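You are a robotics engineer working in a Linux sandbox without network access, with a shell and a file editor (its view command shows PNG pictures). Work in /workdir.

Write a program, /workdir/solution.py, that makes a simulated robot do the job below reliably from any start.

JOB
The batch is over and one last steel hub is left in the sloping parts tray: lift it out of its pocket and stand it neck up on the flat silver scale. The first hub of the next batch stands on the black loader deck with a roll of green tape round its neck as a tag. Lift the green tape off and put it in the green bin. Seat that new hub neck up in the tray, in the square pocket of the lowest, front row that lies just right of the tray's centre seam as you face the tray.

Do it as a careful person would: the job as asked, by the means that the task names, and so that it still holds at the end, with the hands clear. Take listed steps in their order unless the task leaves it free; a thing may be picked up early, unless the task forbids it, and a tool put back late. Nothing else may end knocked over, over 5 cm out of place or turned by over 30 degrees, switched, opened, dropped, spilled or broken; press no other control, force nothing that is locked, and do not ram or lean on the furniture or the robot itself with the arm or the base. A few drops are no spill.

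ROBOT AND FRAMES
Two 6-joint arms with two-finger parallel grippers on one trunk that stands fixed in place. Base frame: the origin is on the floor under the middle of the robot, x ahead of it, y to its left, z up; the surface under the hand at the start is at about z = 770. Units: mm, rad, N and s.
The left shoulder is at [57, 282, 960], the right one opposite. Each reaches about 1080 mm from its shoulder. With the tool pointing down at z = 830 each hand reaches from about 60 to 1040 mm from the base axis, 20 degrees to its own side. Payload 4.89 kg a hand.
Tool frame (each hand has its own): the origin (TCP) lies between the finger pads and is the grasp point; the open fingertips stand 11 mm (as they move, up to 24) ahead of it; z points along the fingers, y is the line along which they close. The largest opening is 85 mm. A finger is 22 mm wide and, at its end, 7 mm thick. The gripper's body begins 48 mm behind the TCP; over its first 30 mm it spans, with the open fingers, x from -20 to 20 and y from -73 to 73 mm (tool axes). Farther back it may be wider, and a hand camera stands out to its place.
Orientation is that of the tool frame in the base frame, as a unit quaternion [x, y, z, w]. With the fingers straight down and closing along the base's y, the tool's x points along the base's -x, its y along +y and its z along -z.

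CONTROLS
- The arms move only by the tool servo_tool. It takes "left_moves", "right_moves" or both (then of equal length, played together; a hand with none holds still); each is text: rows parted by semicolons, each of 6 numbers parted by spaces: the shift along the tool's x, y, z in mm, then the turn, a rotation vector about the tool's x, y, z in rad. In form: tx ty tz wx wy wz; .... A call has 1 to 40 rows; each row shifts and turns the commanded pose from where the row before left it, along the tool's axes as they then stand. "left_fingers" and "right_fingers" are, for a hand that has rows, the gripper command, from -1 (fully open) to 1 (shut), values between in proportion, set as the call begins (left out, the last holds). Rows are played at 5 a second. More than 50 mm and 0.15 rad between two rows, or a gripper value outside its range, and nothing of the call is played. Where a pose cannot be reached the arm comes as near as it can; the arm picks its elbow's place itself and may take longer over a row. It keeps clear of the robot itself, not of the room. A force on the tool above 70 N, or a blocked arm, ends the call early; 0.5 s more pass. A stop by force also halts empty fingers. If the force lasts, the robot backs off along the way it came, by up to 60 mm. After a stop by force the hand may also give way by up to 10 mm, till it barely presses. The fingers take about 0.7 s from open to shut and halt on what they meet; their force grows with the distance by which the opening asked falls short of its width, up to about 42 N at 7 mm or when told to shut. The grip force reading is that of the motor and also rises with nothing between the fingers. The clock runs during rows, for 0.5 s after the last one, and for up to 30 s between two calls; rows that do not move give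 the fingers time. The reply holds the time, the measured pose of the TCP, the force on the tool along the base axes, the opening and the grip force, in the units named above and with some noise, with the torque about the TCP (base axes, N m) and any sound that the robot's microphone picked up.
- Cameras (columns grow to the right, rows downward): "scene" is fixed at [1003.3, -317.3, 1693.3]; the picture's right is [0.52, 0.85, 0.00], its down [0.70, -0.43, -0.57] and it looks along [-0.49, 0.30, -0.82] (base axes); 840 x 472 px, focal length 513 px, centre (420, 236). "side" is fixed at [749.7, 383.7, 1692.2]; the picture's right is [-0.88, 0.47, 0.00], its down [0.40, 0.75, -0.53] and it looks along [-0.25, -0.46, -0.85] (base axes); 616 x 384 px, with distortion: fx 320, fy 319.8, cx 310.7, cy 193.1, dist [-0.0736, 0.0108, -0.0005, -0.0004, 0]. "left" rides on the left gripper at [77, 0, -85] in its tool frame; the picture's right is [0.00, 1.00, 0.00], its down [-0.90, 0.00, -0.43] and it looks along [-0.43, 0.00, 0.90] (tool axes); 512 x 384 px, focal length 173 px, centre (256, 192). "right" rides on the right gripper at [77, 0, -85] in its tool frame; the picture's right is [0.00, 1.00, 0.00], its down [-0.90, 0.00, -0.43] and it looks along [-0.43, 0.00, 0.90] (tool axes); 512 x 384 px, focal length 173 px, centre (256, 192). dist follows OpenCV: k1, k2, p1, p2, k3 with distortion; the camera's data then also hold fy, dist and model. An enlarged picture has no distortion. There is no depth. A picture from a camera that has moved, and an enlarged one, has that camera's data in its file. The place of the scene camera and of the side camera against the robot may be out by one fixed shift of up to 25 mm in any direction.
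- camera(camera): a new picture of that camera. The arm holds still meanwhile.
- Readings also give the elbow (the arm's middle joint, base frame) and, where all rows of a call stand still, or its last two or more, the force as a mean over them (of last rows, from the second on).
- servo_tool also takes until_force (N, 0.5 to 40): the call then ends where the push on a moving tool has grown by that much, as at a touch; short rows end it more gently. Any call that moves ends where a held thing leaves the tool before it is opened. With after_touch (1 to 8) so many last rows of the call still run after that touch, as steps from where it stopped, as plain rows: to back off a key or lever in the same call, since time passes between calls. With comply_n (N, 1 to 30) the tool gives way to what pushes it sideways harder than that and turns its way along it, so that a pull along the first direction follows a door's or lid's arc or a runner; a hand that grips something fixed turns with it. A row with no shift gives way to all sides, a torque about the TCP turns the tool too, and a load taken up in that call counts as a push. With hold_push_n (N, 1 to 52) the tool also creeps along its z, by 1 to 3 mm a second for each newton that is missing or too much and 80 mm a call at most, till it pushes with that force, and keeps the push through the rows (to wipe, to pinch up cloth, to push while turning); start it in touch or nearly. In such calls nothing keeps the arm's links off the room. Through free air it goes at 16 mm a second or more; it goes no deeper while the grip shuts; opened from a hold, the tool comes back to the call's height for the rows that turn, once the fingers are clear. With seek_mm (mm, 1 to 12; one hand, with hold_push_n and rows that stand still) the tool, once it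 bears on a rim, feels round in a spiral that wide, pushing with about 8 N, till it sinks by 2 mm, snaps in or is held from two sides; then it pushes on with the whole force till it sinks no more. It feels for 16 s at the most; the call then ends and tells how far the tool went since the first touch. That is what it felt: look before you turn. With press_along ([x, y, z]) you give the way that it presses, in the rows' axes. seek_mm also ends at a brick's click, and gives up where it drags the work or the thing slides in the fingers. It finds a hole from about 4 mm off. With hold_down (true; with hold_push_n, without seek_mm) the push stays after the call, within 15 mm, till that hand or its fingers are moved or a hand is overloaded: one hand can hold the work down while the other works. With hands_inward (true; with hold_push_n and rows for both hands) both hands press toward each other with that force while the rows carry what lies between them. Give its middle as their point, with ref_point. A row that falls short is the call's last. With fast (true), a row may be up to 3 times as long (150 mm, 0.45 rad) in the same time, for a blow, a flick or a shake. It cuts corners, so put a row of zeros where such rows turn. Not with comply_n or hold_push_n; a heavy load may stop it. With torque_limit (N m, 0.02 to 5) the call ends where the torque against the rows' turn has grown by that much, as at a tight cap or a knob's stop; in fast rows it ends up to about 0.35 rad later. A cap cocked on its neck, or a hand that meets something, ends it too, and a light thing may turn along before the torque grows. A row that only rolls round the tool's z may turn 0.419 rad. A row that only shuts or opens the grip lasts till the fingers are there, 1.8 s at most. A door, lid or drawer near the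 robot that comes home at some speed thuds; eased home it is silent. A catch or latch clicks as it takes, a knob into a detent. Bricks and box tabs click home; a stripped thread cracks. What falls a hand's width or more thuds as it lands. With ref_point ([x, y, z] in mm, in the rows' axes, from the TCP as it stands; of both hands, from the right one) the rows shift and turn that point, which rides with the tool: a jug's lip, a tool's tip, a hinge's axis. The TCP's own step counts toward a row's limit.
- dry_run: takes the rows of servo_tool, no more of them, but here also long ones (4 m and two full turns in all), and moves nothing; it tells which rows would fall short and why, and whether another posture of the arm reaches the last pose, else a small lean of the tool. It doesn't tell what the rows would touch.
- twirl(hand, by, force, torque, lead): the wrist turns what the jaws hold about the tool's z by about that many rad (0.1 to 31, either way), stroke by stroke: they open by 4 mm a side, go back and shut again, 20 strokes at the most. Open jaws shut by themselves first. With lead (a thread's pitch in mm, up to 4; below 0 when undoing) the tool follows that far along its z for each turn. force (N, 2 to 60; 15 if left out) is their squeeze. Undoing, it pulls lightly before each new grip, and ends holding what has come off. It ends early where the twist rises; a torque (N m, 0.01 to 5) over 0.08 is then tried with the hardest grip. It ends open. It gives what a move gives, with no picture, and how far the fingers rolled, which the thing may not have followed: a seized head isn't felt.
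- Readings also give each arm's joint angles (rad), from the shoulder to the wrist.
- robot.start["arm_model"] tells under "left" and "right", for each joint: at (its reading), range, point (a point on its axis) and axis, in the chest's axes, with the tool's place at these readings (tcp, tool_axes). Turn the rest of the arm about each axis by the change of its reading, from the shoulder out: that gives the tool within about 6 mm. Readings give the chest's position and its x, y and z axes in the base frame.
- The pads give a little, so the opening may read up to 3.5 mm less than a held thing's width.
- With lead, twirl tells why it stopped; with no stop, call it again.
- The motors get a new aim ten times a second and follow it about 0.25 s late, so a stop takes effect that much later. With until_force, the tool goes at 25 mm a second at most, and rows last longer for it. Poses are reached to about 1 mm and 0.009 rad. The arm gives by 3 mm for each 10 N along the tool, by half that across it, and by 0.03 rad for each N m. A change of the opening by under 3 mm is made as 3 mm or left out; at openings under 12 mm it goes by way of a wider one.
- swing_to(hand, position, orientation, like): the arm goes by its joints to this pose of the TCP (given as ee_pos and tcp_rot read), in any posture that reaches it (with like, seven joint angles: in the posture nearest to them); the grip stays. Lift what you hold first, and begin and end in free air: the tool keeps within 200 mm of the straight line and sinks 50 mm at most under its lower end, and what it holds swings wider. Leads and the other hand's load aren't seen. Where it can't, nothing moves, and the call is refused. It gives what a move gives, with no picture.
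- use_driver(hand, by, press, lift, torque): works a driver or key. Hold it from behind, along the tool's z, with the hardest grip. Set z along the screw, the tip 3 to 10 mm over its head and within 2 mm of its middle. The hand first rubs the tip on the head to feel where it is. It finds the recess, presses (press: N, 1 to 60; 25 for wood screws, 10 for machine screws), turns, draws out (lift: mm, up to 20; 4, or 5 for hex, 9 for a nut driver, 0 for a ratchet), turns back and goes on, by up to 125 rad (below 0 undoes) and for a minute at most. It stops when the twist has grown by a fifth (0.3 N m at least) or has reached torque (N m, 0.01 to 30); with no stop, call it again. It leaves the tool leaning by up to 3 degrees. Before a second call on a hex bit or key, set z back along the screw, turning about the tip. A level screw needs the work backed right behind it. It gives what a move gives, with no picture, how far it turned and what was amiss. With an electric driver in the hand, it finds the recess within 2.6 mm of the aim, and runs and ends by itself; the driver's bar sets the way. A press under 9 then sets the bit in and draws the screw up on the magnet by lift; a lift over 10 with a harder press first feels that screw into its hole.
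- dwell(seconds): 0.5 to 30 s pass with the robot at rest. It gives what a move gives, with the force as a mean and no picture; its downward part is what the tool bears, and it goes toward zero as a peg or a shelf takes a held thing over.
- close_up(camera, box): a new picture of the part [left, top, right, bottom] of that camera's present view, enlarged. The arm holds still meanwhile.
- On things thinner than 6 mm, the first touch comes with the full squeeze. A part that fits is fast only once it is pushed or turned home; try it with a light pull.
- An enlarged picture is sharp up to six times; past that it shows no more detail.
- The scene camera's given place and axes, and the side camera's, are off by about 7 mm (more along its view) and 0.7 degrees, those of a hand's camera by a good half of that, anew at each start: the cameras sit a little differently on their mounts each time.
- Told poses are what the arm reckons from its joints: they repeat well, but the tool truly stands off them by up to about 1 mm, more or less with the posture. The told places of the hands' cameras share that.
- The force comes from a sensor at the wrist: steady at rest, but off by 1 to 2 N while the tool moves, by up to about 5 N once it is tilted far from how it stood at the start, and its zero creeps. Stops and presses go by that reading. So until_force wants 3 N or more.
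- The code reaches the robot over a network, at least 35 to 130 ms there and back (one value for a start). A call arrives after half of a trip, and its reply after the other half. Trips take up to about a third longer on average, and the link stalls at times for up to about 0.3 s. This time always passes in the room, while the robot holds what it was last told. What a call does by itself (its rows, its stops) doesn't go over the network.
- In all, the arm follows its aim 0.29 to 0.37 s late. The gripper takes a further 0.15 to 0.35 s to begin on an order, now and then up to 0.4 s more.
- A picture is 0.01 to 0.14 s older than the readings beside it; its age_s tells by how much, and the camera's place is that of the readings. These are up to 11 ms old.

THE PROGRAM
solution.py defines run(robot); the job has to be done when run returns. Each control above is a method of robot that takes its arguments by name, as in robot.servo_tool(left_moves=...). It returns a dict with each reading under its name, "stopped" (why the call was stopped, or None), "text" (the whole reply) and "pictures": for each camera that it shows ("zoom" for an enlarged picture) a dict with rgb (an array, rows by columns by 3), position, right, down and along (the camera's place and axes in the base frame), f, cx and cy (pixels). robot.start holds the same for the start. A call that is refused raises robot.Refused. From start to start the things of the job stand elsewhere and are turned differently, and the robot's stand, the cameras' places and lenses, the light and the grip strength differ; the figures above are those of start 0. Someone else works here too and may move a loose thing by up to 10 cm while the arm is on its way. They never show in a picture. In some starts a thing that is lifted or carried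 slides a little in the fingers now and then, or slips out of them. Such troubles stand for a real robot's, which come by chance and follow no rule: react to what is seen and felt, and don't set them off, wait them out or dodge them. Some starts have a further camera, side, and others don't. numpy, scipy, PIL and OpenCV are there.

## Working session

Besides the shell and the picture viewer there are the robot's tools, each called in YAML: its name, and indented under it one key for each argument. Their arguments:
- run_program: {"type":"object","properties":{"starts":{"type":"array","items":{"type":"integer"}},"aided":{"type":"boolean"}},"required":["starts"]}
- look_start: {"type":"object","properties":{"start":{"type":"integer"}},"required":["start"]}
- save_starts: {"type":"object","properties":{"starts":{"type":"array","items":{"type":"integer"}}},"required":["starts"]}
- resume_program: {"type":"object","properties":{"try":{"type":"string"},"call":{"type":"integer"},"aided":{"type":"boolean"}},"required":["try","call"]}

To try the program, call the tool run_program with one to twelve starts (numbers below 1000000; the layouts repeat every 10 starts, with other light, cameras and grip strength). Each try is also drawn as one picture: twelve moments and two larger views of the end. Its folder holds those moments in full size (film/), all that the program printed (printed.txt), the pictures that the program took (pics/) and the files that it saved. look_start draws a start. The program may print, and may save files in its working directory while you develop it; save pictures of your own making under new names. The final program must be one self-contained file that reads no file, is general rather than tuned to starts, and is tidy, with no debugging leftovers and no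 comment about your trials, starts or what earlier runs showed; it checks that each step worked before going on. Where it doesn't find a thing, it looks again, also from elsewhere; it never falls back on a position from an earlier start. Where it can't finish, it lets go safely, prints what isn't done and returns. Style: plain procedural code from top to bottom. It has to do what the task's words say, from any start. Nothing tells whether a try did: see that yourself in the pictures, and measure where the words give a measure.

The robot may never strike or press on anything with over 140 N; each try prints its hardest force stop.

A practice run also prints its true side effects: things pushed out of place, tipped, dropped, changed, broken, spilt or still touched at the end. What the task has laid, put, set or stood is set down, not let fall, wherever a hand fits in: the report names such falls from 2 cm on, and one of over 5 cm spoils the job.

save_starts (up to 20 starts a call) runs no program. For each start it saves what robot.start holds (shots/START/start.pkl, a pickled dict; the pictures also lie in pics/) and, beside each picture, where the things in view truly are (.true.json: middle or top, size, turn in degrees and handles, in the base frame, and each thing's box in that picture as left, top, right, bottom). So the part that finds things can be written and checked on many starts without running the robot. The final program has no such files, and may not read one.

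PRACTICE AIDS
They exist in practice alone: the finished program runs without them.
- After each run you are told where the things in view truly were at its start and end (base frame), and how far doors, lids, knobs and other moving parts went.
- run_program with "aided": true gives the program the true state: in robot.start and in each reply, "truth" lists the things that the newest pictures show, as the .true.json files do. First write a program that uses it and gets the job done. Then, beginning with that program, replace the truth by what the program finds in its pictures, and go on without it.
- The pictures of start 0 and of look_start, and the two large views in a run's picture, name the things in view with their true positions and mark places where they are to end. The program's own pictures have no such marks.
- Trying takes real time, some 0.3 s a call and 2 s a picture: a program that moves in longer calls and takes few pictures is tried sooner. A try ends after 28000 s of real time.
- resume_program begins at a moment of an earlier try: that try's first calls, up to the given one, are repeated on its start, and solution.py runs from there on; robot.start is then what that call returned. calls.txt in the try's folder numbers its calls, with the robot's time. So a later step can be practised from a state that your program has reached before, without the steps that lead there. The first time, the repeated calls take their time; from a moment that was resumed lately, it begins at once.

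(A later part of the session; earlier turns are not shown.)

run_program:
  starts: [2112,3113,4114,5115,6116,7117,8118,9119,10120,11121,12122,13123]

```text
start 2112: the program ran to its end; ended at 250 s after 176 calls; force stops 0; side effects: none; picture: runs/025_start2112/film.png
truly, at the start (base frame, mm): steel hub middle [777.0, 266.0, 866.0], turned 180.0 degrees; parts scale pan top [478.0, 180.0, 788.0], turned -90.0 degrees; insulating tape middle [510.0, -30.0, 816.0], turned -90.0 degrees; green parts bin middle [549.0, -437.0, 810.0], turned 179.0 degrees; steel hub middle [510.0, -30.0, 806.0], turned -90.0 degrees; middle front tray pocket top [789.0, 54.0, 832.0], turned -46.0 degrees; red bore plug middle [430.0, 360.0, 787.0], turned -90.0 degrees; parts scale middle [460.0, 180.0, 779.0], turned -90.0 degrees; parts scale tare button middle [374.0, 125.0, 789.0], slid to -0.0 (shut 0.0, open 2.0)
truly, at the end (base frame, mm): steel hub middle [480.0, 178.0, 824.0], turned 180.0 degrees; parts scale pan top [478.0, 180.0, 788.0], turned -90.0 degrees; insulating tape middle [550.0, -439.0, 783.0], turned -90.0 degrees; green parts bin middle [549.0, -437.0, 810.0], turned 179.0 degrees; steel hub middle [780.0, 54.0, 867.0], turned -90.0 degrees; middle front tray pocket top [789.0, 54.0, 832.0], turned -46.0 degrees; red bore plug middle [430.0, 360.0, 787.0], turned -90.0 degrees; parts scale middle [460.0, 180.0, 779.0], turned -90.0 degrees; parts scale tare button middle [374.0, 125.0, 789.0], slid to -0.0 (shut 0.0, open 2.0)
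truly, parts that move: parts scale tare button slides from 0 (shut) to 2 (open) mm: -0 at the start, -0 to -0 on the way, -0 at the end
The job is done.

start 3113: the program ran to its end; ended at 235 s after 170 calls; force stops 0; side effects: none; picture: runs/025_start3113/film.png
truly, at the start (base frame, mm): steel hub middle [827.0, 266.0, 866.0], turned -180.0 degrees; parts scale pan top [528.0, 180.0, 788.0], turned -90.0 degrees; insulating tape middle [560.0, -30.0, 816.0], turned -90.0 degrees; green parts bin middle [504.0, -290.0, 810.0], turned 62.0 degrees; steel hub middle [560.0, -30.0, 806.0], turned -90.0 degrees; middle front tray pocket top [839.0, 54.0, 832.0], turned -46.0 degrees; parts scale middle [510.0, 180.0, 779.0], turned -90.0 degrees; red bore plug middle [480.0, 360.0, 787.0], turned -90.0 degrees; parts scale tare button middle [424.0, 125.0, 789.0], slid to -0.0 (shut 0.0, open 2.0)
truly, at the end (base frame, mm): steel hub middle [529.0, 181.0, 824.0], turned -180.0 degrees; parts scale pan top [528.0, 180.0, 788.0], turned -90.0 degrees; insulating tape middle [504.0, -291.0, 783.0], turned -33.0 degrees; green parts bin middle [504.0, -290.0, 810.0], turned 62.0 degrees; steel hub middle [829.0, 55.0, 867.0], turned -90.0 degrees; middle front tray pocket top [839.0, 54.0, 832.0], turned -46.0 degrees; red bore plug middle [480.0, 360.0, 787.0], turned -90.0 degrees; parts scale middle [510.0, 180.0, 779.0], turned -90.0 degrees; parts scale tare button middle [424.0, 125.0, 789.0], slid to -0.0 (shut 0.0, open 2.0)
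truly, parts that move: parts scale tare button slides from 0 (shut) to 2 (open) mm: -0 at the start, -0 to -0 on the way, -0 at the end
The job is done.

start 4114: the program ran to its end; ended at 237 s after 172 calls; force stops 0; side effects: none; picture: runs/025_start4114/film.png
truly, at the start (base frame, mm): steel hub middle [827.0, 266.0, 866.0], turned 180.0 degrees; parts scale pan top [528.0, 180.0, 788.0], turned -90.0 degrees; insulating tape middle [560.0, -30.0, 816.0], turned -90.0 degrees; green parts bin middle [467.0, -381.0, 810.0], turned 81.0 degrees; steel hub middle [560.0, -30.0, 806.0], turned -90.0 degrees; middle front tray pocket top [839.0, 54.0, 832.0], turned -46.0 degrees; parts scale middle [510.0, 180.0, 779.0], turned -90.0 degrees; red bore plug middle [480.0, 360.0, 787.0], turned -90.0 degrees; parts scale tare button middle [424.0, 125.0, 789.0], slid to -0.0 (shut 0.0, open 2.0)
truly, at the end (base frame, mm): steel hub middle [530.0, 181.0, 824.0], turned -180.0 degrees; parts scale pan top [528.0, 180.0, 788.0], turned -90.0 degrees; insulating tape middle [469.0, -384.0, 783.0], turned -9.0 degrees; green parts bin middle [467.0, -381.0, 810.0], turned 81.0 degrees; steel hub middle [830.0, 54.0, 867.0], turned -90.0 degrees; middle front tray pocket top [839.0, 54.0, 832.0], turned -46.0 degrees; red bore plug middle [480.0, 360.0, 787.0], turned -90.0 degrees; parts scale middle [510.0, 180.0, 779.0], turned -90.0 degrees; parts scale tare button middle [424.0, 125.0, 789.0], slid to -0.0 (shut 0.0, open 2.0)
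truly, parts that move: parts scale tare button slides from 0 (shut) to 2 (open) mm: -0 at the start, -0 to -0 on the way, -0 at the end
The job is done.

start 5115: the program ran to its end; ended at 236 s after 172 calls; force stops 0; side effects: none; picture: runs/025_start5115/film.png
truly, at the start (base frame, mm): steel hub middle [827.0, 266.0, 866.0], turned 180.0 degrees; parts scale pan top [528.0, 180.0, 788.0], turned -90.0 degrees; insulating tape middle [560.0, -30.0, 816.0], turned -90.0 degrees; green parts bin middle [572.0, -261.0, 810.0], turned 64.0 degrees; steel hub middle [560.0, -30.0, 806.0], turned -90.0 degrees; middle front tray pocket top [839.0, 54.0, 832.0], turned -46.0 degrees; parts scale middle [510.0, 180.0, 779.0], turned -90.0 degrees; red bore plug middle [480.0, 360.0, 787.0], turned -90.0 degrees; parts scale tare button middle [424.0, 125.0, 789.0], slid to -0.0 (shut 0.0, open 2.0)
truly, at the end (base frame, mm): steel hub middle [529.0, 177.0, 824.0], turned 180.0 degrees; parts scale pan top [528.0, 180.0, 788.0], turned -90.0 degrees; insulating tape middle [571.0, -258.0, 783.0], turned -27.0 degrees; green parts bin middle [572.0, -261.0, 810.0], turned 64.0 degrees; steel hub middle [830.0, 54.0, 867.0], turned -90.0 degrees; middle front tray pocket top [839.0, 54.0, 832.0], turned -46.0 degrees; red bore plug middle [480.0, 360.0, 787.0], turned -90.0 degrees; parts scale middle [510.0, 180.0, 779.0], turned -90.0 degrees; parts scale tare button middle [424.0, 125.0, 789.0], slid to -0.0 (shut 0.0, open 2.0)
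truly, parts that move: parts scale tare button slides from 0 (shut) to 2 (open) mm: -0 at the start, -0 to -0 on the way, -0 at the end
The job is done.

start 6116: the program ran to its end; ended at 247 s after 176 calls; force stops 0; side effects: none; picture: runs/025_start6116/film.png
truly, at the start (base frame, mm): steel hub middle [827.0, 266.0, 866.0], turned -180.0 degrees; parts scale pan top [528.0, 180.0, 788.0], turned -90.0 degrees; insulating tape middle [560.0, -30.0, 816.0], turned -90.0 degrees; green parts bin middle [638.0, -375.0, 810.0], turned -22.0 degrees; steel hub middle [560.0, -30.0, 806.0], turned -90.0 degrees; middle front tray pocket top [839.0, 54.0, 832.0], turned -46.0 degrees; parts scale middle [510.0, 180.0, 779.0], turned -90.0 degrees; red bore plug middle [480.0, 360.0, 787.0], turned -90.0 degrees; parts scale tare button middle [424.0, 125.0, 789.0], slid to -0.0 (shut 0.0, open 2.0)
truly, at the end (base frame, mm): steel hub middle [529.0, 178.0, 824.0], turned -180.0 degrees; parts scale pan top [528.0, 180.0, 788.0], turned -90.0 degrees; insulating tape middle [640.0, -375.0, 783.0], turned -111.0 degrees; green parts bin middle [638.0, -375.0, 810.0], turned -22.0 degrees; steel hub middle [830.0, 55.0, 867.0], turned -89.0 degrees; middle front tray pocket top [839.0, 54.0, 832.0], turned -46.0 degrees; red bore plug middle [480.0, 360.0, 787.0], turned -90.0 degrees; parts scale middle [510.0, 180.0, 779.0], turned -90.0 degrees; parts scale tare button middle [424.0, 125.0, 789.0], slid to -0.0 (shut 0.0, open 2.0)
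truly, parts that move: parts scale tare button slides from 0 (shut) to 2 (open) mm: -0 at the start, -0 to -0 on the way, -0 at the end
The job is done.

start 7117: the program ran to its end; ended at 290 s after 198 calls; force stops 0; side effects: none; picture: runs/025_start7117/film.png
truly, at the start (base frame, mm): steel hub middle [877.0, 266.0, 866.0], turned 180.0 degrees; parts scale pan top [578.0, 180.0, 788.0], turned -90.0 degrees; insulating tape middle [610.0, -30.0, 816.0], turned -90.0 degrees; green parts bin middle [686.0, -244.0, 810.0], turned 105.0 degrees; steel hub middle [610.0, -30.0, 806.0], turned -90.0 degrees; middle front tray pocket top [889.0, 54.0, 832.0], turned -46.0 degrees; red bore plug middle [530.0, 360.0, 787.0], turned -90.0 degrees; parts scale middle [560.0, 180.0, 779.0], turned -90.0 degrees; parts scale tare button middle [474.0, 125.0, 789.0], slid to -0.0 (shut 0.0, open 2.0)
truly, at the end (base frame, mm): steel hub middle [580.0, 177.0, 824.0], turned 180.0 degrees; parts scale pan top [578.0, 180.0, 788.0], turned -90.0 degrees; insulating tape middle [685.0, -244.0, 783.0], turned -164.0 degrees; green parts bin middle [686.0, -244.0, 810.0], turned 105.0 degrees; steel hub middle [880.0, 54.0, 867.0], turned -97.0 degrees; middle front tray pocket top [889.0, 54.0, 832.0], turned -46.0 degrees; red bore plug middle [530.0, 360.0, 787.0], turned -90.0 degrees; parts scale middle [560.0, 180.0, 779.0], turned -90.0 degrees; parts scale tare button middle [474.0, 125.0, 789.0], slid to -0.0 (shut 0.0, open 2.0)
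truly, parts that move: parts scale tare button slides from 0 (shut) to 2 (open) mm: -0 at the start, -0 to -0 on the way, -0 at the end
Starting over with the old hub: the hand does not bear the weight of the old hub alone
The job is done.

start 8118: the program ran to its end; ended at 234 s after 169 calls; force stops 0; side effects: none; picture: runs/025_start8118/film.png
truly, at the start (base frame, mm): steel hub middle [877.0, 266.0, 866.0], turned 180.0 degrees; parts scale pan top [578.0, 180.0, 788.0], turned -90.0 degrees; insulating tape middle [610.0, -30.0, 816.0], turned -90.0 degrees; green parts bin middle [509.0, -242.0, 810.0], turned -98.0 degrees; steel hub middle [610.0, -30.0, 806.0], turned -90.0 degrees; middle front tray pocket top [889.0, 54.0, 832.0], turned -46.0 degrees; parts scale middle [560.0, 180.0, 779.0], turned -90.0 degrees; parts scale tare button middle [474.0, 125.0, 789.0], slid to -0.0 (shut 0.0, open 2.0); red bore plug middle [530.0, 360.0, 787.0], turned -90.0 degrees
truly, at the end (base frame, mm): steel hub middle [578.0, 178.0, 824.0], turned 180.0 degrees; parts scale pan top [578.0, 180.0, 788.0], turned -90.0 degrees; insulating tape middle [510.0, -242.0, 783.0], turned -9.0 degrees; green parts bin middle [509.0, -242.0, 810.0], turned -98.0 degrees; steel hub middle [880.0, 55.0, 867.0], turned -90.0 degrees; middle front tray pocket top [889.0, 54.0, 832.0], turned -46.0 degrees; red bore plug middle [530.0, 360.0, 787.0], turned -90.0 degrees; parts scale middle [560.0, 180.0, 779.0], turned -90.0 degrees; parts scale tare button middle [474.0, 125.0, 789.0], slid to -0.0 (shut 0.0, open 2.0)
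truly, parts that move: parts scale tare button slides from 0 (shut) to 2 (open) mm: -0 at the start, -0 to -0 on the way, -0 at the end
The job is done.

start 9119: the program ran to its end; ended at 234 s after 176 calls; force stops 0; side effects: none; picture: runs/025_start9119/film.png
truly, at the start (base frame, mm): steel hub middle [827.0, 316.0, 866.0], turned -180.0 degrees; parts scale pan top [528.0, 230.0, 788.0], turned -90.0 degrees; insulating tape middle [560.0, 20.0, 816.0], turned -90.0 degrees; green parts bin middle [491.0, -162.0, 810.0], turned -44.0 degrees; steel hub middle [560.0, 20.0, 806.0], turned -90.0 degrees; middle front tray pocket top [839.0, 104.0, 832.0], turned -46.0 degrees; parts scale middle [510.0, 230.0, 779.0], turned -90.0 degrees; parts scale tare button middle [424.0, 175.0, 789.0], slid to -0.0 (shut 0.0, open 2.0); red bore plug middle [480.0, 410.0, 787.0], turned -90.0 degrees
truly, at the end (base frame, mm): steel hub middle [529.0, 231.0, 824.0], turned 180.0 degrees; parts scale pan top [528.0, 230.0, 788.0], turned -90.0 degrees; insulating tape middle [504.0, -213.0, 783.0], turned -126.0 degrees; green parts bin middle [509.0, -215.0, 810.0], turned -41.0 degrees; steel hub middle [830.0, 105.0, 867.0], turned -90.0 degrees; middle front tray pocket top [839.0, 104.0, 832.0], turned -46.0 degrees; red bore plug middle [480.0, 410.0, 787.0], turned -90.0 degrees; parts scale middle [510.0, 230.0, 779.0], turned -90.0 degrees; parts scale tare button middle [424.0, 175.0, 789.0], slid to -0.0 (shut 0.0, open 2.0)
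truly, parts that move: parts scale tare button slides from 0 (shut) to 2 (open) mm: -0 at the start, -0 to -0 on the way, -0 at the end
The job is done.

start 10120: the program ran to its end; ended at 236 s after 172 calls; force stops 0; side effects: none; picture: runs/025_start10120/film.png
truly, at the start (base frame, mm): steel hub middle [777.0, 266.0, 866.0], turned 180.0 degrees; parts scale pan top [478.0, 180.0, 788.0], turned -90.0 degrees; insulating tape middle [510.0, -30.0, 816.0], turned -90.0 degrees; green parts bin middle [572.0, -376.0, 810.0], turned -178.0 degrees; steel hub middle [510.0, -30.0, 806.0], turned -90.0 degrees; middle front tray pocket top [789.0, 54.0, 832.0], turned -46.0 degrees; red bore plug middle [430.0, 360.0, 787.0], turned -90.0 degrees; parts scale middle [460.0, 180.0, 779.0], turned -90.0 degrees; parts scale tare button middle [374.0, 125.0, 789.0], slid to -0.0 (shut 0.0, open 2.0)
truly, at the end (base frame, mm): steel hub middle [479.0, 176.0, 824.0], turned -178.0 degrees; parts scale pan top [478.0, 180.0, 788.0], turned -90.0 degrees; insulating tape middle [573.0, -375.0, 783.0], turned -94.0 degrees; green parts bin middle [572.0, -376.0, 810.0], turned -178.0 degrees; steel hub middle [780.0, 54.0, 867.0], turned -91.0 degrees; middle front tray pocket top [789.0, 54.0, 832.0], turned -46.0 degrees; red bore plug middle [430.0, 360.0, 787.0], turned -90.0 degrees; parts scale middle [460.0, 180.0, 779.0], turned -90.0 degrees; parts scale tare button middle [374.0, 125.0, 789.0], slid to -0.0 (shut 0.0, open 2.0)
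truly, parts that move: parts scale tare button slides from 0 (shut) to 2 (open) mm: -0 at the start, -0 to -0 on the way, -0 at the end
The job is done.

start 11121: the program ran to its end; ended at 246 s after 174 calls; force stops 0; side effects: none; picture: runs/025_start11121/film.png
truly, at the start (base frame, mm): steel hub middle [777.0, 266.0, 866.0], turned 180.0 degrees; parts scale pan top [478.0, 180.0, 788.0], turned -90.0 degrees; insulating tape middle [510.0, -30.0, 816.0], turned -90.0 degrees; green parts bin middle [422.0, -373.0, 810.0], turned -90.0 degrees; steel hub middle [510.0, -30.0, 806.0], turned -90.0 degrees; middle front tray pocket top [789.0, 54.0, 832.0], turned -46.0 degrees; parts scale middle [460.0, 180.0, 779.0], turned -90.0 degrees; parts scale tare button middle [374.0, 125.0, 789.0], slid to -0.0 (shut 0.0, open 2.0); red bore plug middle [430.0, 360.0, 787.0], turned -90.0 degrees
truly, at the end (base frame, mm): steel hub middle [480.0, 178.0, 824.0], turned -179.0 degrees; parts scale pan top [478.0, 180.0, 788.0], turned -90.0 degrees; insulating tape middle [422.0, -371.0, 783.0], turned 171.0 degrees; green parts bin middle [422.0, -373.0, 810.0], turned -90.0 degrees; steel hub middle [780.0, 54.0, 867.0], turned -90.0 degrees; middle front tray pocket top [789.0, 54.0, 832.0], turned -46.0 degrees; red bore plug middle [430.0, 360.0, 787.0], turned -90.0 degrees; parts scale middle [460.0, 180.0, 779.0], turned -90.0 degrees; parts scale tare button middle [374.0, 125.0, 789.0], slid to -0.0 (shut 0.0, open 2.0)
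truly, parts that move: parts scale tare button slides from 0 (shut) to 2 (open) mm: -0 at the start, -0 to -0 on the way, -0 at the end
The job is done.

start 12122: the program ran to its end; ended at 242 s after 177 calls; force stops 0; side effects: none; picture: runs/025_start12122/film.png
truly, at the start (base frame, mm): steel hub middle [777.0, 266.0, 866.0], turned -180.0 degrees; parts scale pan top [478.0, 180.0, 788.0], turned -90.0 degrees; insulating tape middle [510.0, -30.0, 816.0], turned -90.0 degrees; green parts bin middle [549.0, -437.0, 810.0], turned 179.0 degrees; steel hub middle [510.0, -30.0, 806.0], turned -90.0 degrees; middle front tray pocket top [789.0, 54.0, 832.0], turned -46.0 degrees; parts scale middle [460.0, 180.0, 779.0], turned -90.0 degrees; red bore plug middle [430.0, 360.0, 787.0], turned -90.0 degrees; parts scale tare button middle [374.0, 125.0, 789.0], slid to -0.0 (shut 0.0, open 2.0)
truly, at the end (base frame, mm): steel hub middle [479.0, 177.0, 824.0], turned 180.0 degrees; parts scale pan top [478.0, 180.0, 788.0], turned -90.0 degrees; insulating tape middle [550.0, -435.0, 783.0], turned -90.0 degrees; green parts bin middle [549.0, -437.0, 810.0], turned 179.0 degrees; steel hub middle [780.0, 55.0, 867.0], turned -90.0 degrees; middle front tray pocket top [789.0, 54.0, 832.0], turned -46.0 degrees; red bore plug middle [430.0, 360.0, 787.0], turned -90.0 degrees; parts scale middle [460.0, 180.0, 779.0], turned -90.0 degrees; parts scale tare button middle [374.0, 125.0, 789.0], slid to -0.0 (shut 0.0, open 2.0)
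truly, parts that move: parts scale tare button slides from 0 (shut) to 2 (open) mm: -0 at the start, -0 to -0 on the way, -0 at the end
The job is done.

start 13123: the program ran to its end; ended at 232 s after 170 calls; force stops 0; side effects: none; picture: runs/025_start13123/film.png
truly, at the start (base frame, mm): steel hub middle [827.0, 266.0, 866.0], turned 180.0 degrees; parts scale pan top [528.0, 180.0, 788.0], turned -90.0 degrees; insulating tape middle [560.0, -30.0, 816.0], turned -90.0 degrees; green parts bin middle [504.0, -290.0, 810.0], turned 62.0 degrees; steel hub middle [560.0, -30.0, 806.0], turned -90.0 degrees; middle front tray pocket top [839.0, 54.0, 832.0], turned -46.0 degrees; parts scale middle [510.0, 180.0, 779.0], turned -90.0 degrees; parts scale tare button middle [424.0, 125.0, 789.0], slid to -0.0 (shut 0.0, open 2.0); red bore plug middle [480.0, 360.0, 787.0], turned -90.0 degrees
truly, at the end (base frame, mm): steel hub middle [529.0, 182.0, 824.0], turned 179.0 degrees; parts scale pan top [528.0, 180.0, 788.0], turned -90.0 degrees; insulating tape middle [504.0, -291.0, 783.0], turned -27.0 degrees; green parts bin middle [504.0, -290.0, 810.0], turned 62.0 degrees; steel hub middle [830.0, 54.0, 867.0], turned -90.0 degrees; middle front tray pocket top [839.0, 54.0, 832.0], turned -46.0 degrees; red bore plug middle [480.0, 360.0, 787.0], turned -90.0 degrees; parts scale middle [510.0, 180.0, 779.0], turned -90.0 degrees; parts scale tare button middle [424.0, 125.0, 789.0], slid to -0.0 (shut 0.0, open 2.0)
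truly, parts that move: parts scale tare button slides from 0 (shut) to 2 (open) mm: -0 at the start, -0 to -0 on the way, -0 at the end
The job is done.
```

```bash
cd /workdir && head -c 600 runs/025_start7117/calls.txt; echo; echo ...; sed -n 36,72p runs/025_start7117/calls.txt | cut -c1-230; ls runs/025_start7117/pics | head -50 | tr '\n' ' '
```

```text
1 0.1 s dry_run
2 2.5 s servo_tool
3 2.6 s dry_run
4 5.2 s servo_tool
5 5.3 s camera
6 5.4 s camera
7 5.5 s camera
8 5.8 s dry_run
9 9.9 s servo_tool
10 10.1 s camera
11 10.2 s close_up
12 10.3 s dry_run
13 13.9 s servo_tool
14 14.0 s close_up
15 14.1 s dry_run
16 14.2 s dry_run
17 17.0 s servo_tool
18 17.1 s close_up
19 17.2 s dry_run
20 20.6 s servo_tool
21 20.7 s close_up
22 20.9 s dry_run
23 24.6 s servo_tool
24 24.8 s dry_run
25 29.8 s servo_tool
26 29.9 s close_up
27 30.0 s dry_run
28 32.6 s servo_tool
29 32.6 s close_up
30 33.7 s dry_run
31 37.5 s servo_tool
32 37.6 s dry_run
33 40.6 s 
...
36 43.9 s servo_tool
37 44.0 s close_up
38 51.1 s dry_run
39 54.1 s servo_tool
40 54.2 s close_up
41 55.0 s dry_run
42 57.4 s servo_tool
43 57.5 s close_up
44 60.2 s dry_run
45 63.8 s servo_tool
46 65.8 s servo_tool
47 65.9 s close_up
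48 69.6 s servo_tool
49 69.7 s close_up
50 71.2 s servo_tool
51 72.6 s servo_tool
52 74.8 s servo_tool
53 78.1 s servo_tool
54 79.5 s servo_tool
55 80.7 s servo_tool
56 82.5 s servo_tool
57 84.9 s servo_tool
58 86.9 s servo_tool
59 90.5 s dwell
60 90.6 s dry_run
61 94.2 s servo_tool
62 94.3 s camera
63 94.5 s dry_run
64 97.9 s servo_tool
65 98.0 s close_up
66 98.5 s dry_run
67 100.9 s servo_tool
68 101.0 s close_up
69 103.0 s dry_run
70 106.6 s servo_tool
71 108.4 s servo_tool
72 108.5 s close_up
000_left.json 000_left.png 000_right.json 000_right.png 000_scene.json 000_scene.png 000_side.json 000_side.png 006_left.json 006_left.png 007_right.json 007_right.png 008_scene.json 008_scene.png 011_left.json 011_left.png 012_zoom.json 012_zoom.png 016_zoom.json 016_zoom.png 020_zoom.json 020_zoom.png 024_zoom.json 024_zoom.png 030_zoom.json 030_zoom.png 033_zoom.json 033_zoom.png 039_left.json 039_left.png 043_zoom.json 043_zoom.png 047_zoom.json 047_zoom.png 051_zoom.json 051_zoom.png 056_zoom.json 056_zoom.png 059_zoom.json 059_zoom.png 076_left.json 076_left.png 079_zoom.json 079_zoom.png 083_zoom.json 083_zoom.png 088_zoom.json 088_zoom.png 090_zoom.json 090_zoom.png 
```

View /workdir/runs/025_start9119/film.png

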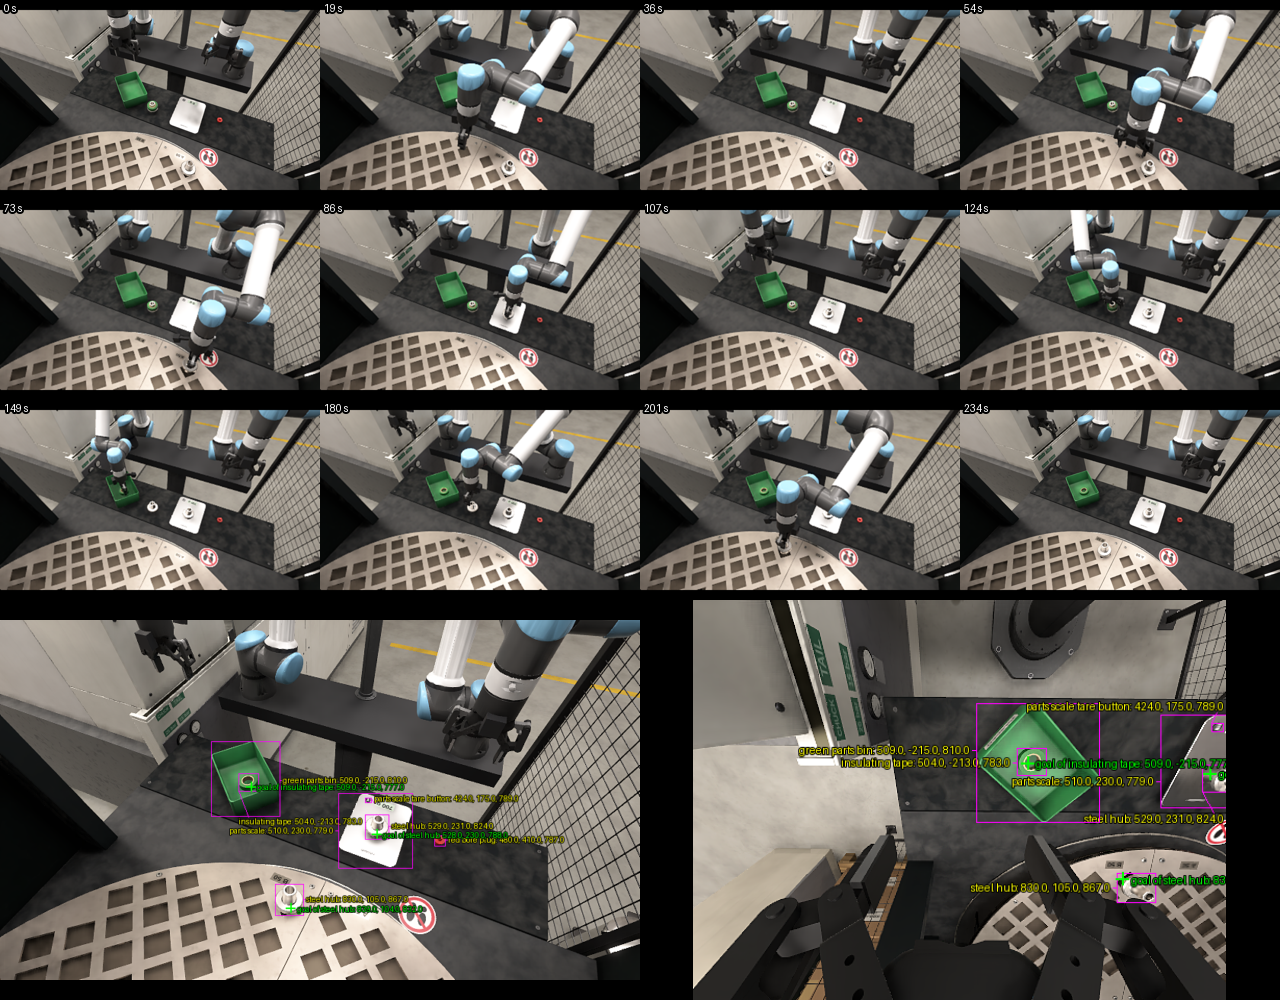

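View /workdir/runs/025_start7117/film.png

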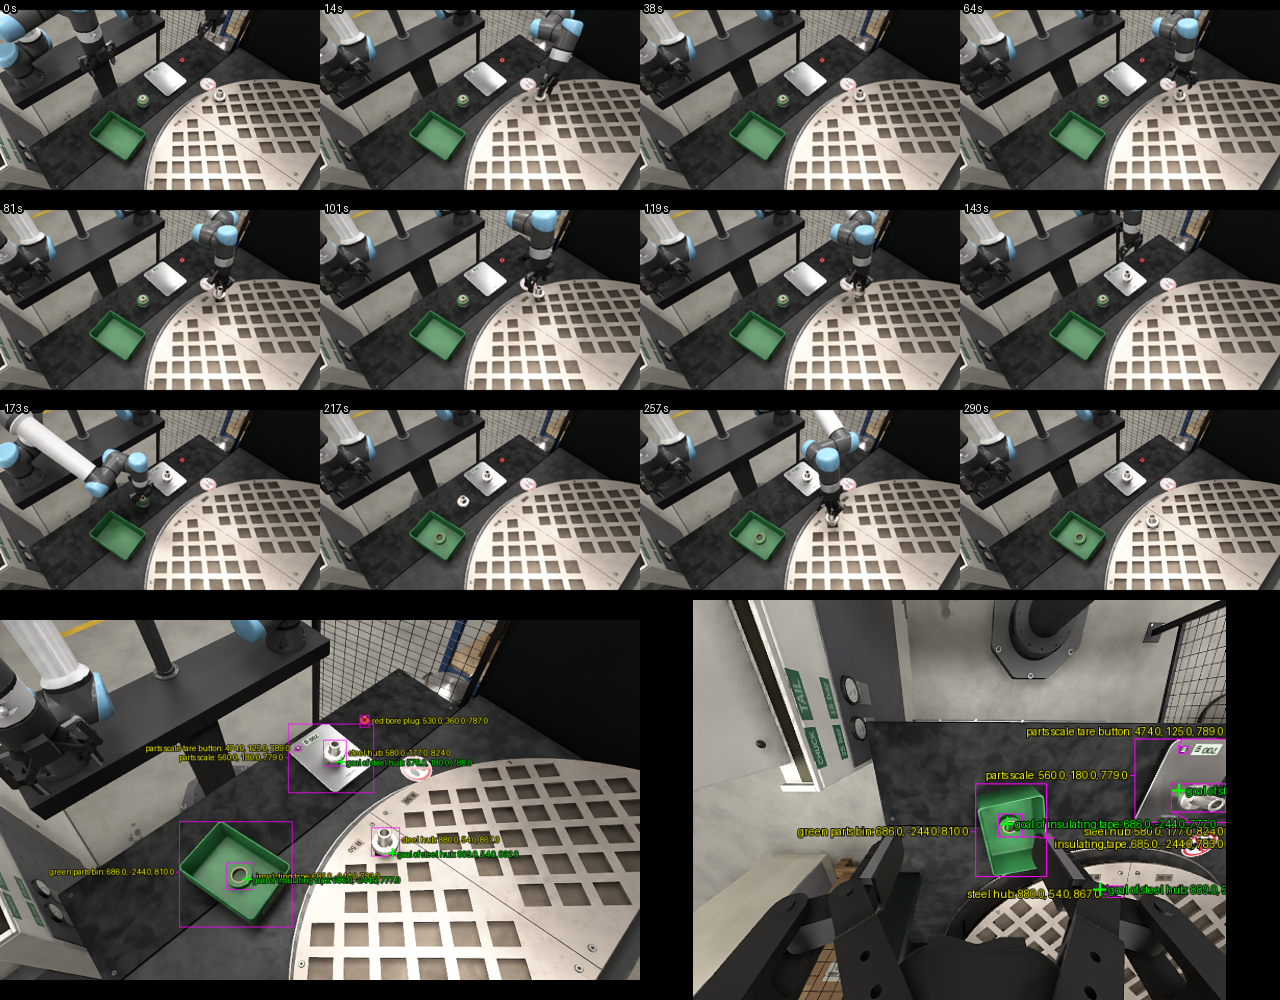

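```bash
cd /workdir && cmp solution.py final_024.py && cat > solution.py <<'EOF'
def run(robot):
    for k, v in robot.start.items():
        if k.startswith("left") and "joint" not in k and "elbow" not in k or k in ("time", "stopped"):
            print(k, v)
    r = robot.dwell(seconds=1)
    print({k: v for k, v in r.items() if k.startswith("left") and "force" in k})
    robot.close_up(camera="left", box=[156, 110, 356, 260])
EOF
```

```text
(no output)
```

resume_program:
  try: "025_start7117"
  call: 51

```text
start 7117: the program ran to its end; ended at 74 s after 2 calls; force stops 0; side effects: none; picture: runs/026_start7117/film.png
truly, at the start (base frame, mm): steel hub middle [877.0, 266.0, 866.0], turned 180.0 degrees; parts scale pan top [578.0, 180.0, 788.0], turned -90.0 degrees; insulating tape middle [610.0, -30.0, 816.0], turned -90.0 degrees; green parts bin middle [686.0, -244.0, 810.0], turned 105.0 degrees; steel hub middle [610.0, -30.0, 806.0], turned -90.0 degrees; middle front tray pocket top [889.0, 54.0, 832.0], turned -46.0 degrees; red bore plug middle [530.0, 360.0, 787.0], turned -90.0 degrees; parts scale middle [560.0, 180.0, 779.0], turned -90.0 degrees; parts scale tare button middle [474.0, 125.0, 789.0], slid to -0.0 (shut 0.0, open 2.0)
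truly, at the end (base frame, mm): steel hub middle [877.0, 266.0, 866.0], turned 180.0 degrees; parts scale pan top [578.0, 180.0, 788.0], turned -90.0 degrees; insulating tape middle [610.0, -30.0, 816.0], turned -90.0 degrees; green parts bin middle [686.0, -244.0, 810.0], turned 105.0 degrees; steel hub middle [610.0, -30.0, 806.0], turned -90.0 degrees; middle front tray pocket top [889.0, 54.0, 832.0], turned -46.0 degrees; parts scale middle [560.0, 180.0, 779.0], turned -90.0 degrees; red bore plug middle [530.0, 360.0, 787.0], turned -90.0 degrees; parts scale tare button middle [474.0, 125.0, 789.0], slid to -0.0 (shut 0.0, open 2.0)
truly, parts that move: parts scale tare button slides from 0 (shut) to 2 (open) mm: -0 at the start, -0 to -0 on the way, -0 at the end
stopped None
time 72.6
left_ee_pos [869.9, 266.3, 892.7]
left_tcp_rot [-0.701, 0.701, -0.09, 0.091]
left_wrist_force [0.4, -0.3, 0.5]
left_mean force [0.35, -0.33, 0.3]
left_moment [0.05, 0.06, -0.01]
left_gripper_width 58.4
left_gripper_force 0.2
{'left_wrist_force': [0.3, -0.2, 0.3], 'left_mean force': [0.35, -0.38, 0.29], 'left_gripper_force': 0.0}
```

resume_program:
  try: "025_start7117"
  call: 54

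```text
start 7117: the program ran to its end; ended at 81 s after 2 calls; force stops 0; side effects: hub is still touched; picture: runs/027_start7117/film.png
truly, at the start (base frame, mm): steel hub middle [877.0, 266.0, 866.0], turned 180.0 degrees; parts scale pan top [578.0, 180.0, 788.0], turned -90.0 degrees; insulating tape middle [610.0, -30.0, 816.0], turned -90.0 degrees; green parts bin middle [686.0, -244.0, 810.0], turned 105.0 degrees; steel hub middle [610.0, -30.0, 806.0], turned -90.0 degrees; middle front tray pocket top [889.0, 54.0, 832.0], turned -46.0 degrees; red bore plug middle [530.0, 360.0, 787.0], turned -90.0 degrees; parts scale middle [560.0, 180.0, 779.0], turned -90.0 degrees; parts scale tare button middle [474.0, 125.0, 789.0], slid to -0.0 (shut 0.0, open 2.0)
truly, at the end (base frame, mm): steel hub middle [869.0, 266.0, 895.0], turned -180.0 degrees; parts scale pan top [578.0, 180.0, 788.0], turned -90.0 degrees; insulating tape middle [610.0, -30.0, 816.0], turned -90.0 degrees; green parts bin middle [686.0, -244.0, 810.0], turned 105.0 degrees; steel hub middle [610.0, -30.0, 806.0], turned -90.0 degrees; middle front tray pocket top [889.0, 54.0, 832.0], turned -46.0 degrees; parts scale middle [560.0, 180.0, 779.0], turned -90.0 degrees; red bore plug middle [530.0, 360.0, 787.0], turned -90.0 degrees; parts scale tare button middle [474.0, 125.0, 789.0], slid to -0.0 (shut 0.0, open 2.0)
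truly, parts that move: parts scale tare button slides from 0 (shut) to 2 (open) mm: -0 at the start, -0 to -0 on the way, -0 at the end
stopped None
time 78.8
left_ee_pos [862.2, 266.6, 922.5]
left_tcp_rot [-0.701, 0.701, -0.089, 0.091]
left_wrist_force [-0.4, -0.1, -7.0]
left_mean force [-0.57, -0.24, -6.87]
left_moment [0.0, 0.03, -0.06]
left_gripper_width 31.9
left_gripper_force 34.1
{'left_wrist_force': [-0.5, -0.4, -6.9], 'left_mean force': [-0.55, -0.25, -6.87], 'left_gripper_force': 34.9}
```

```bash
cd /workdir && cp final_024.py solution.py && ls -dt runs/* | head -3
```

```text
runs/027_start7117
runs/026_start7117
runs/025_start7117
```

```bash
cd /workdir && cmp solution.py runs/025_start7117/solution.py && cmp solution.py runs/024_start100/solution.py && echo same && grep -nE "open\(|pickle|truth|imwrite|\.save|start [0-9]|trial|debug|TODO" solution.py; grep -n "print(" solution.py
```

```text
same
1092:    def is_open(way, margin):
1102:    ways = [way for margin, way in product((5, 1), grasps(name, thing)) if is_open(way, margin)]
1426:            print(f"Starting over with the {name}: {mishap}")
1450:        print(f"Stopped: {mishap}")
1452:    print("Not done: " + "; ".join(left_to_do) if left_to_do else "The job is done.")
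```

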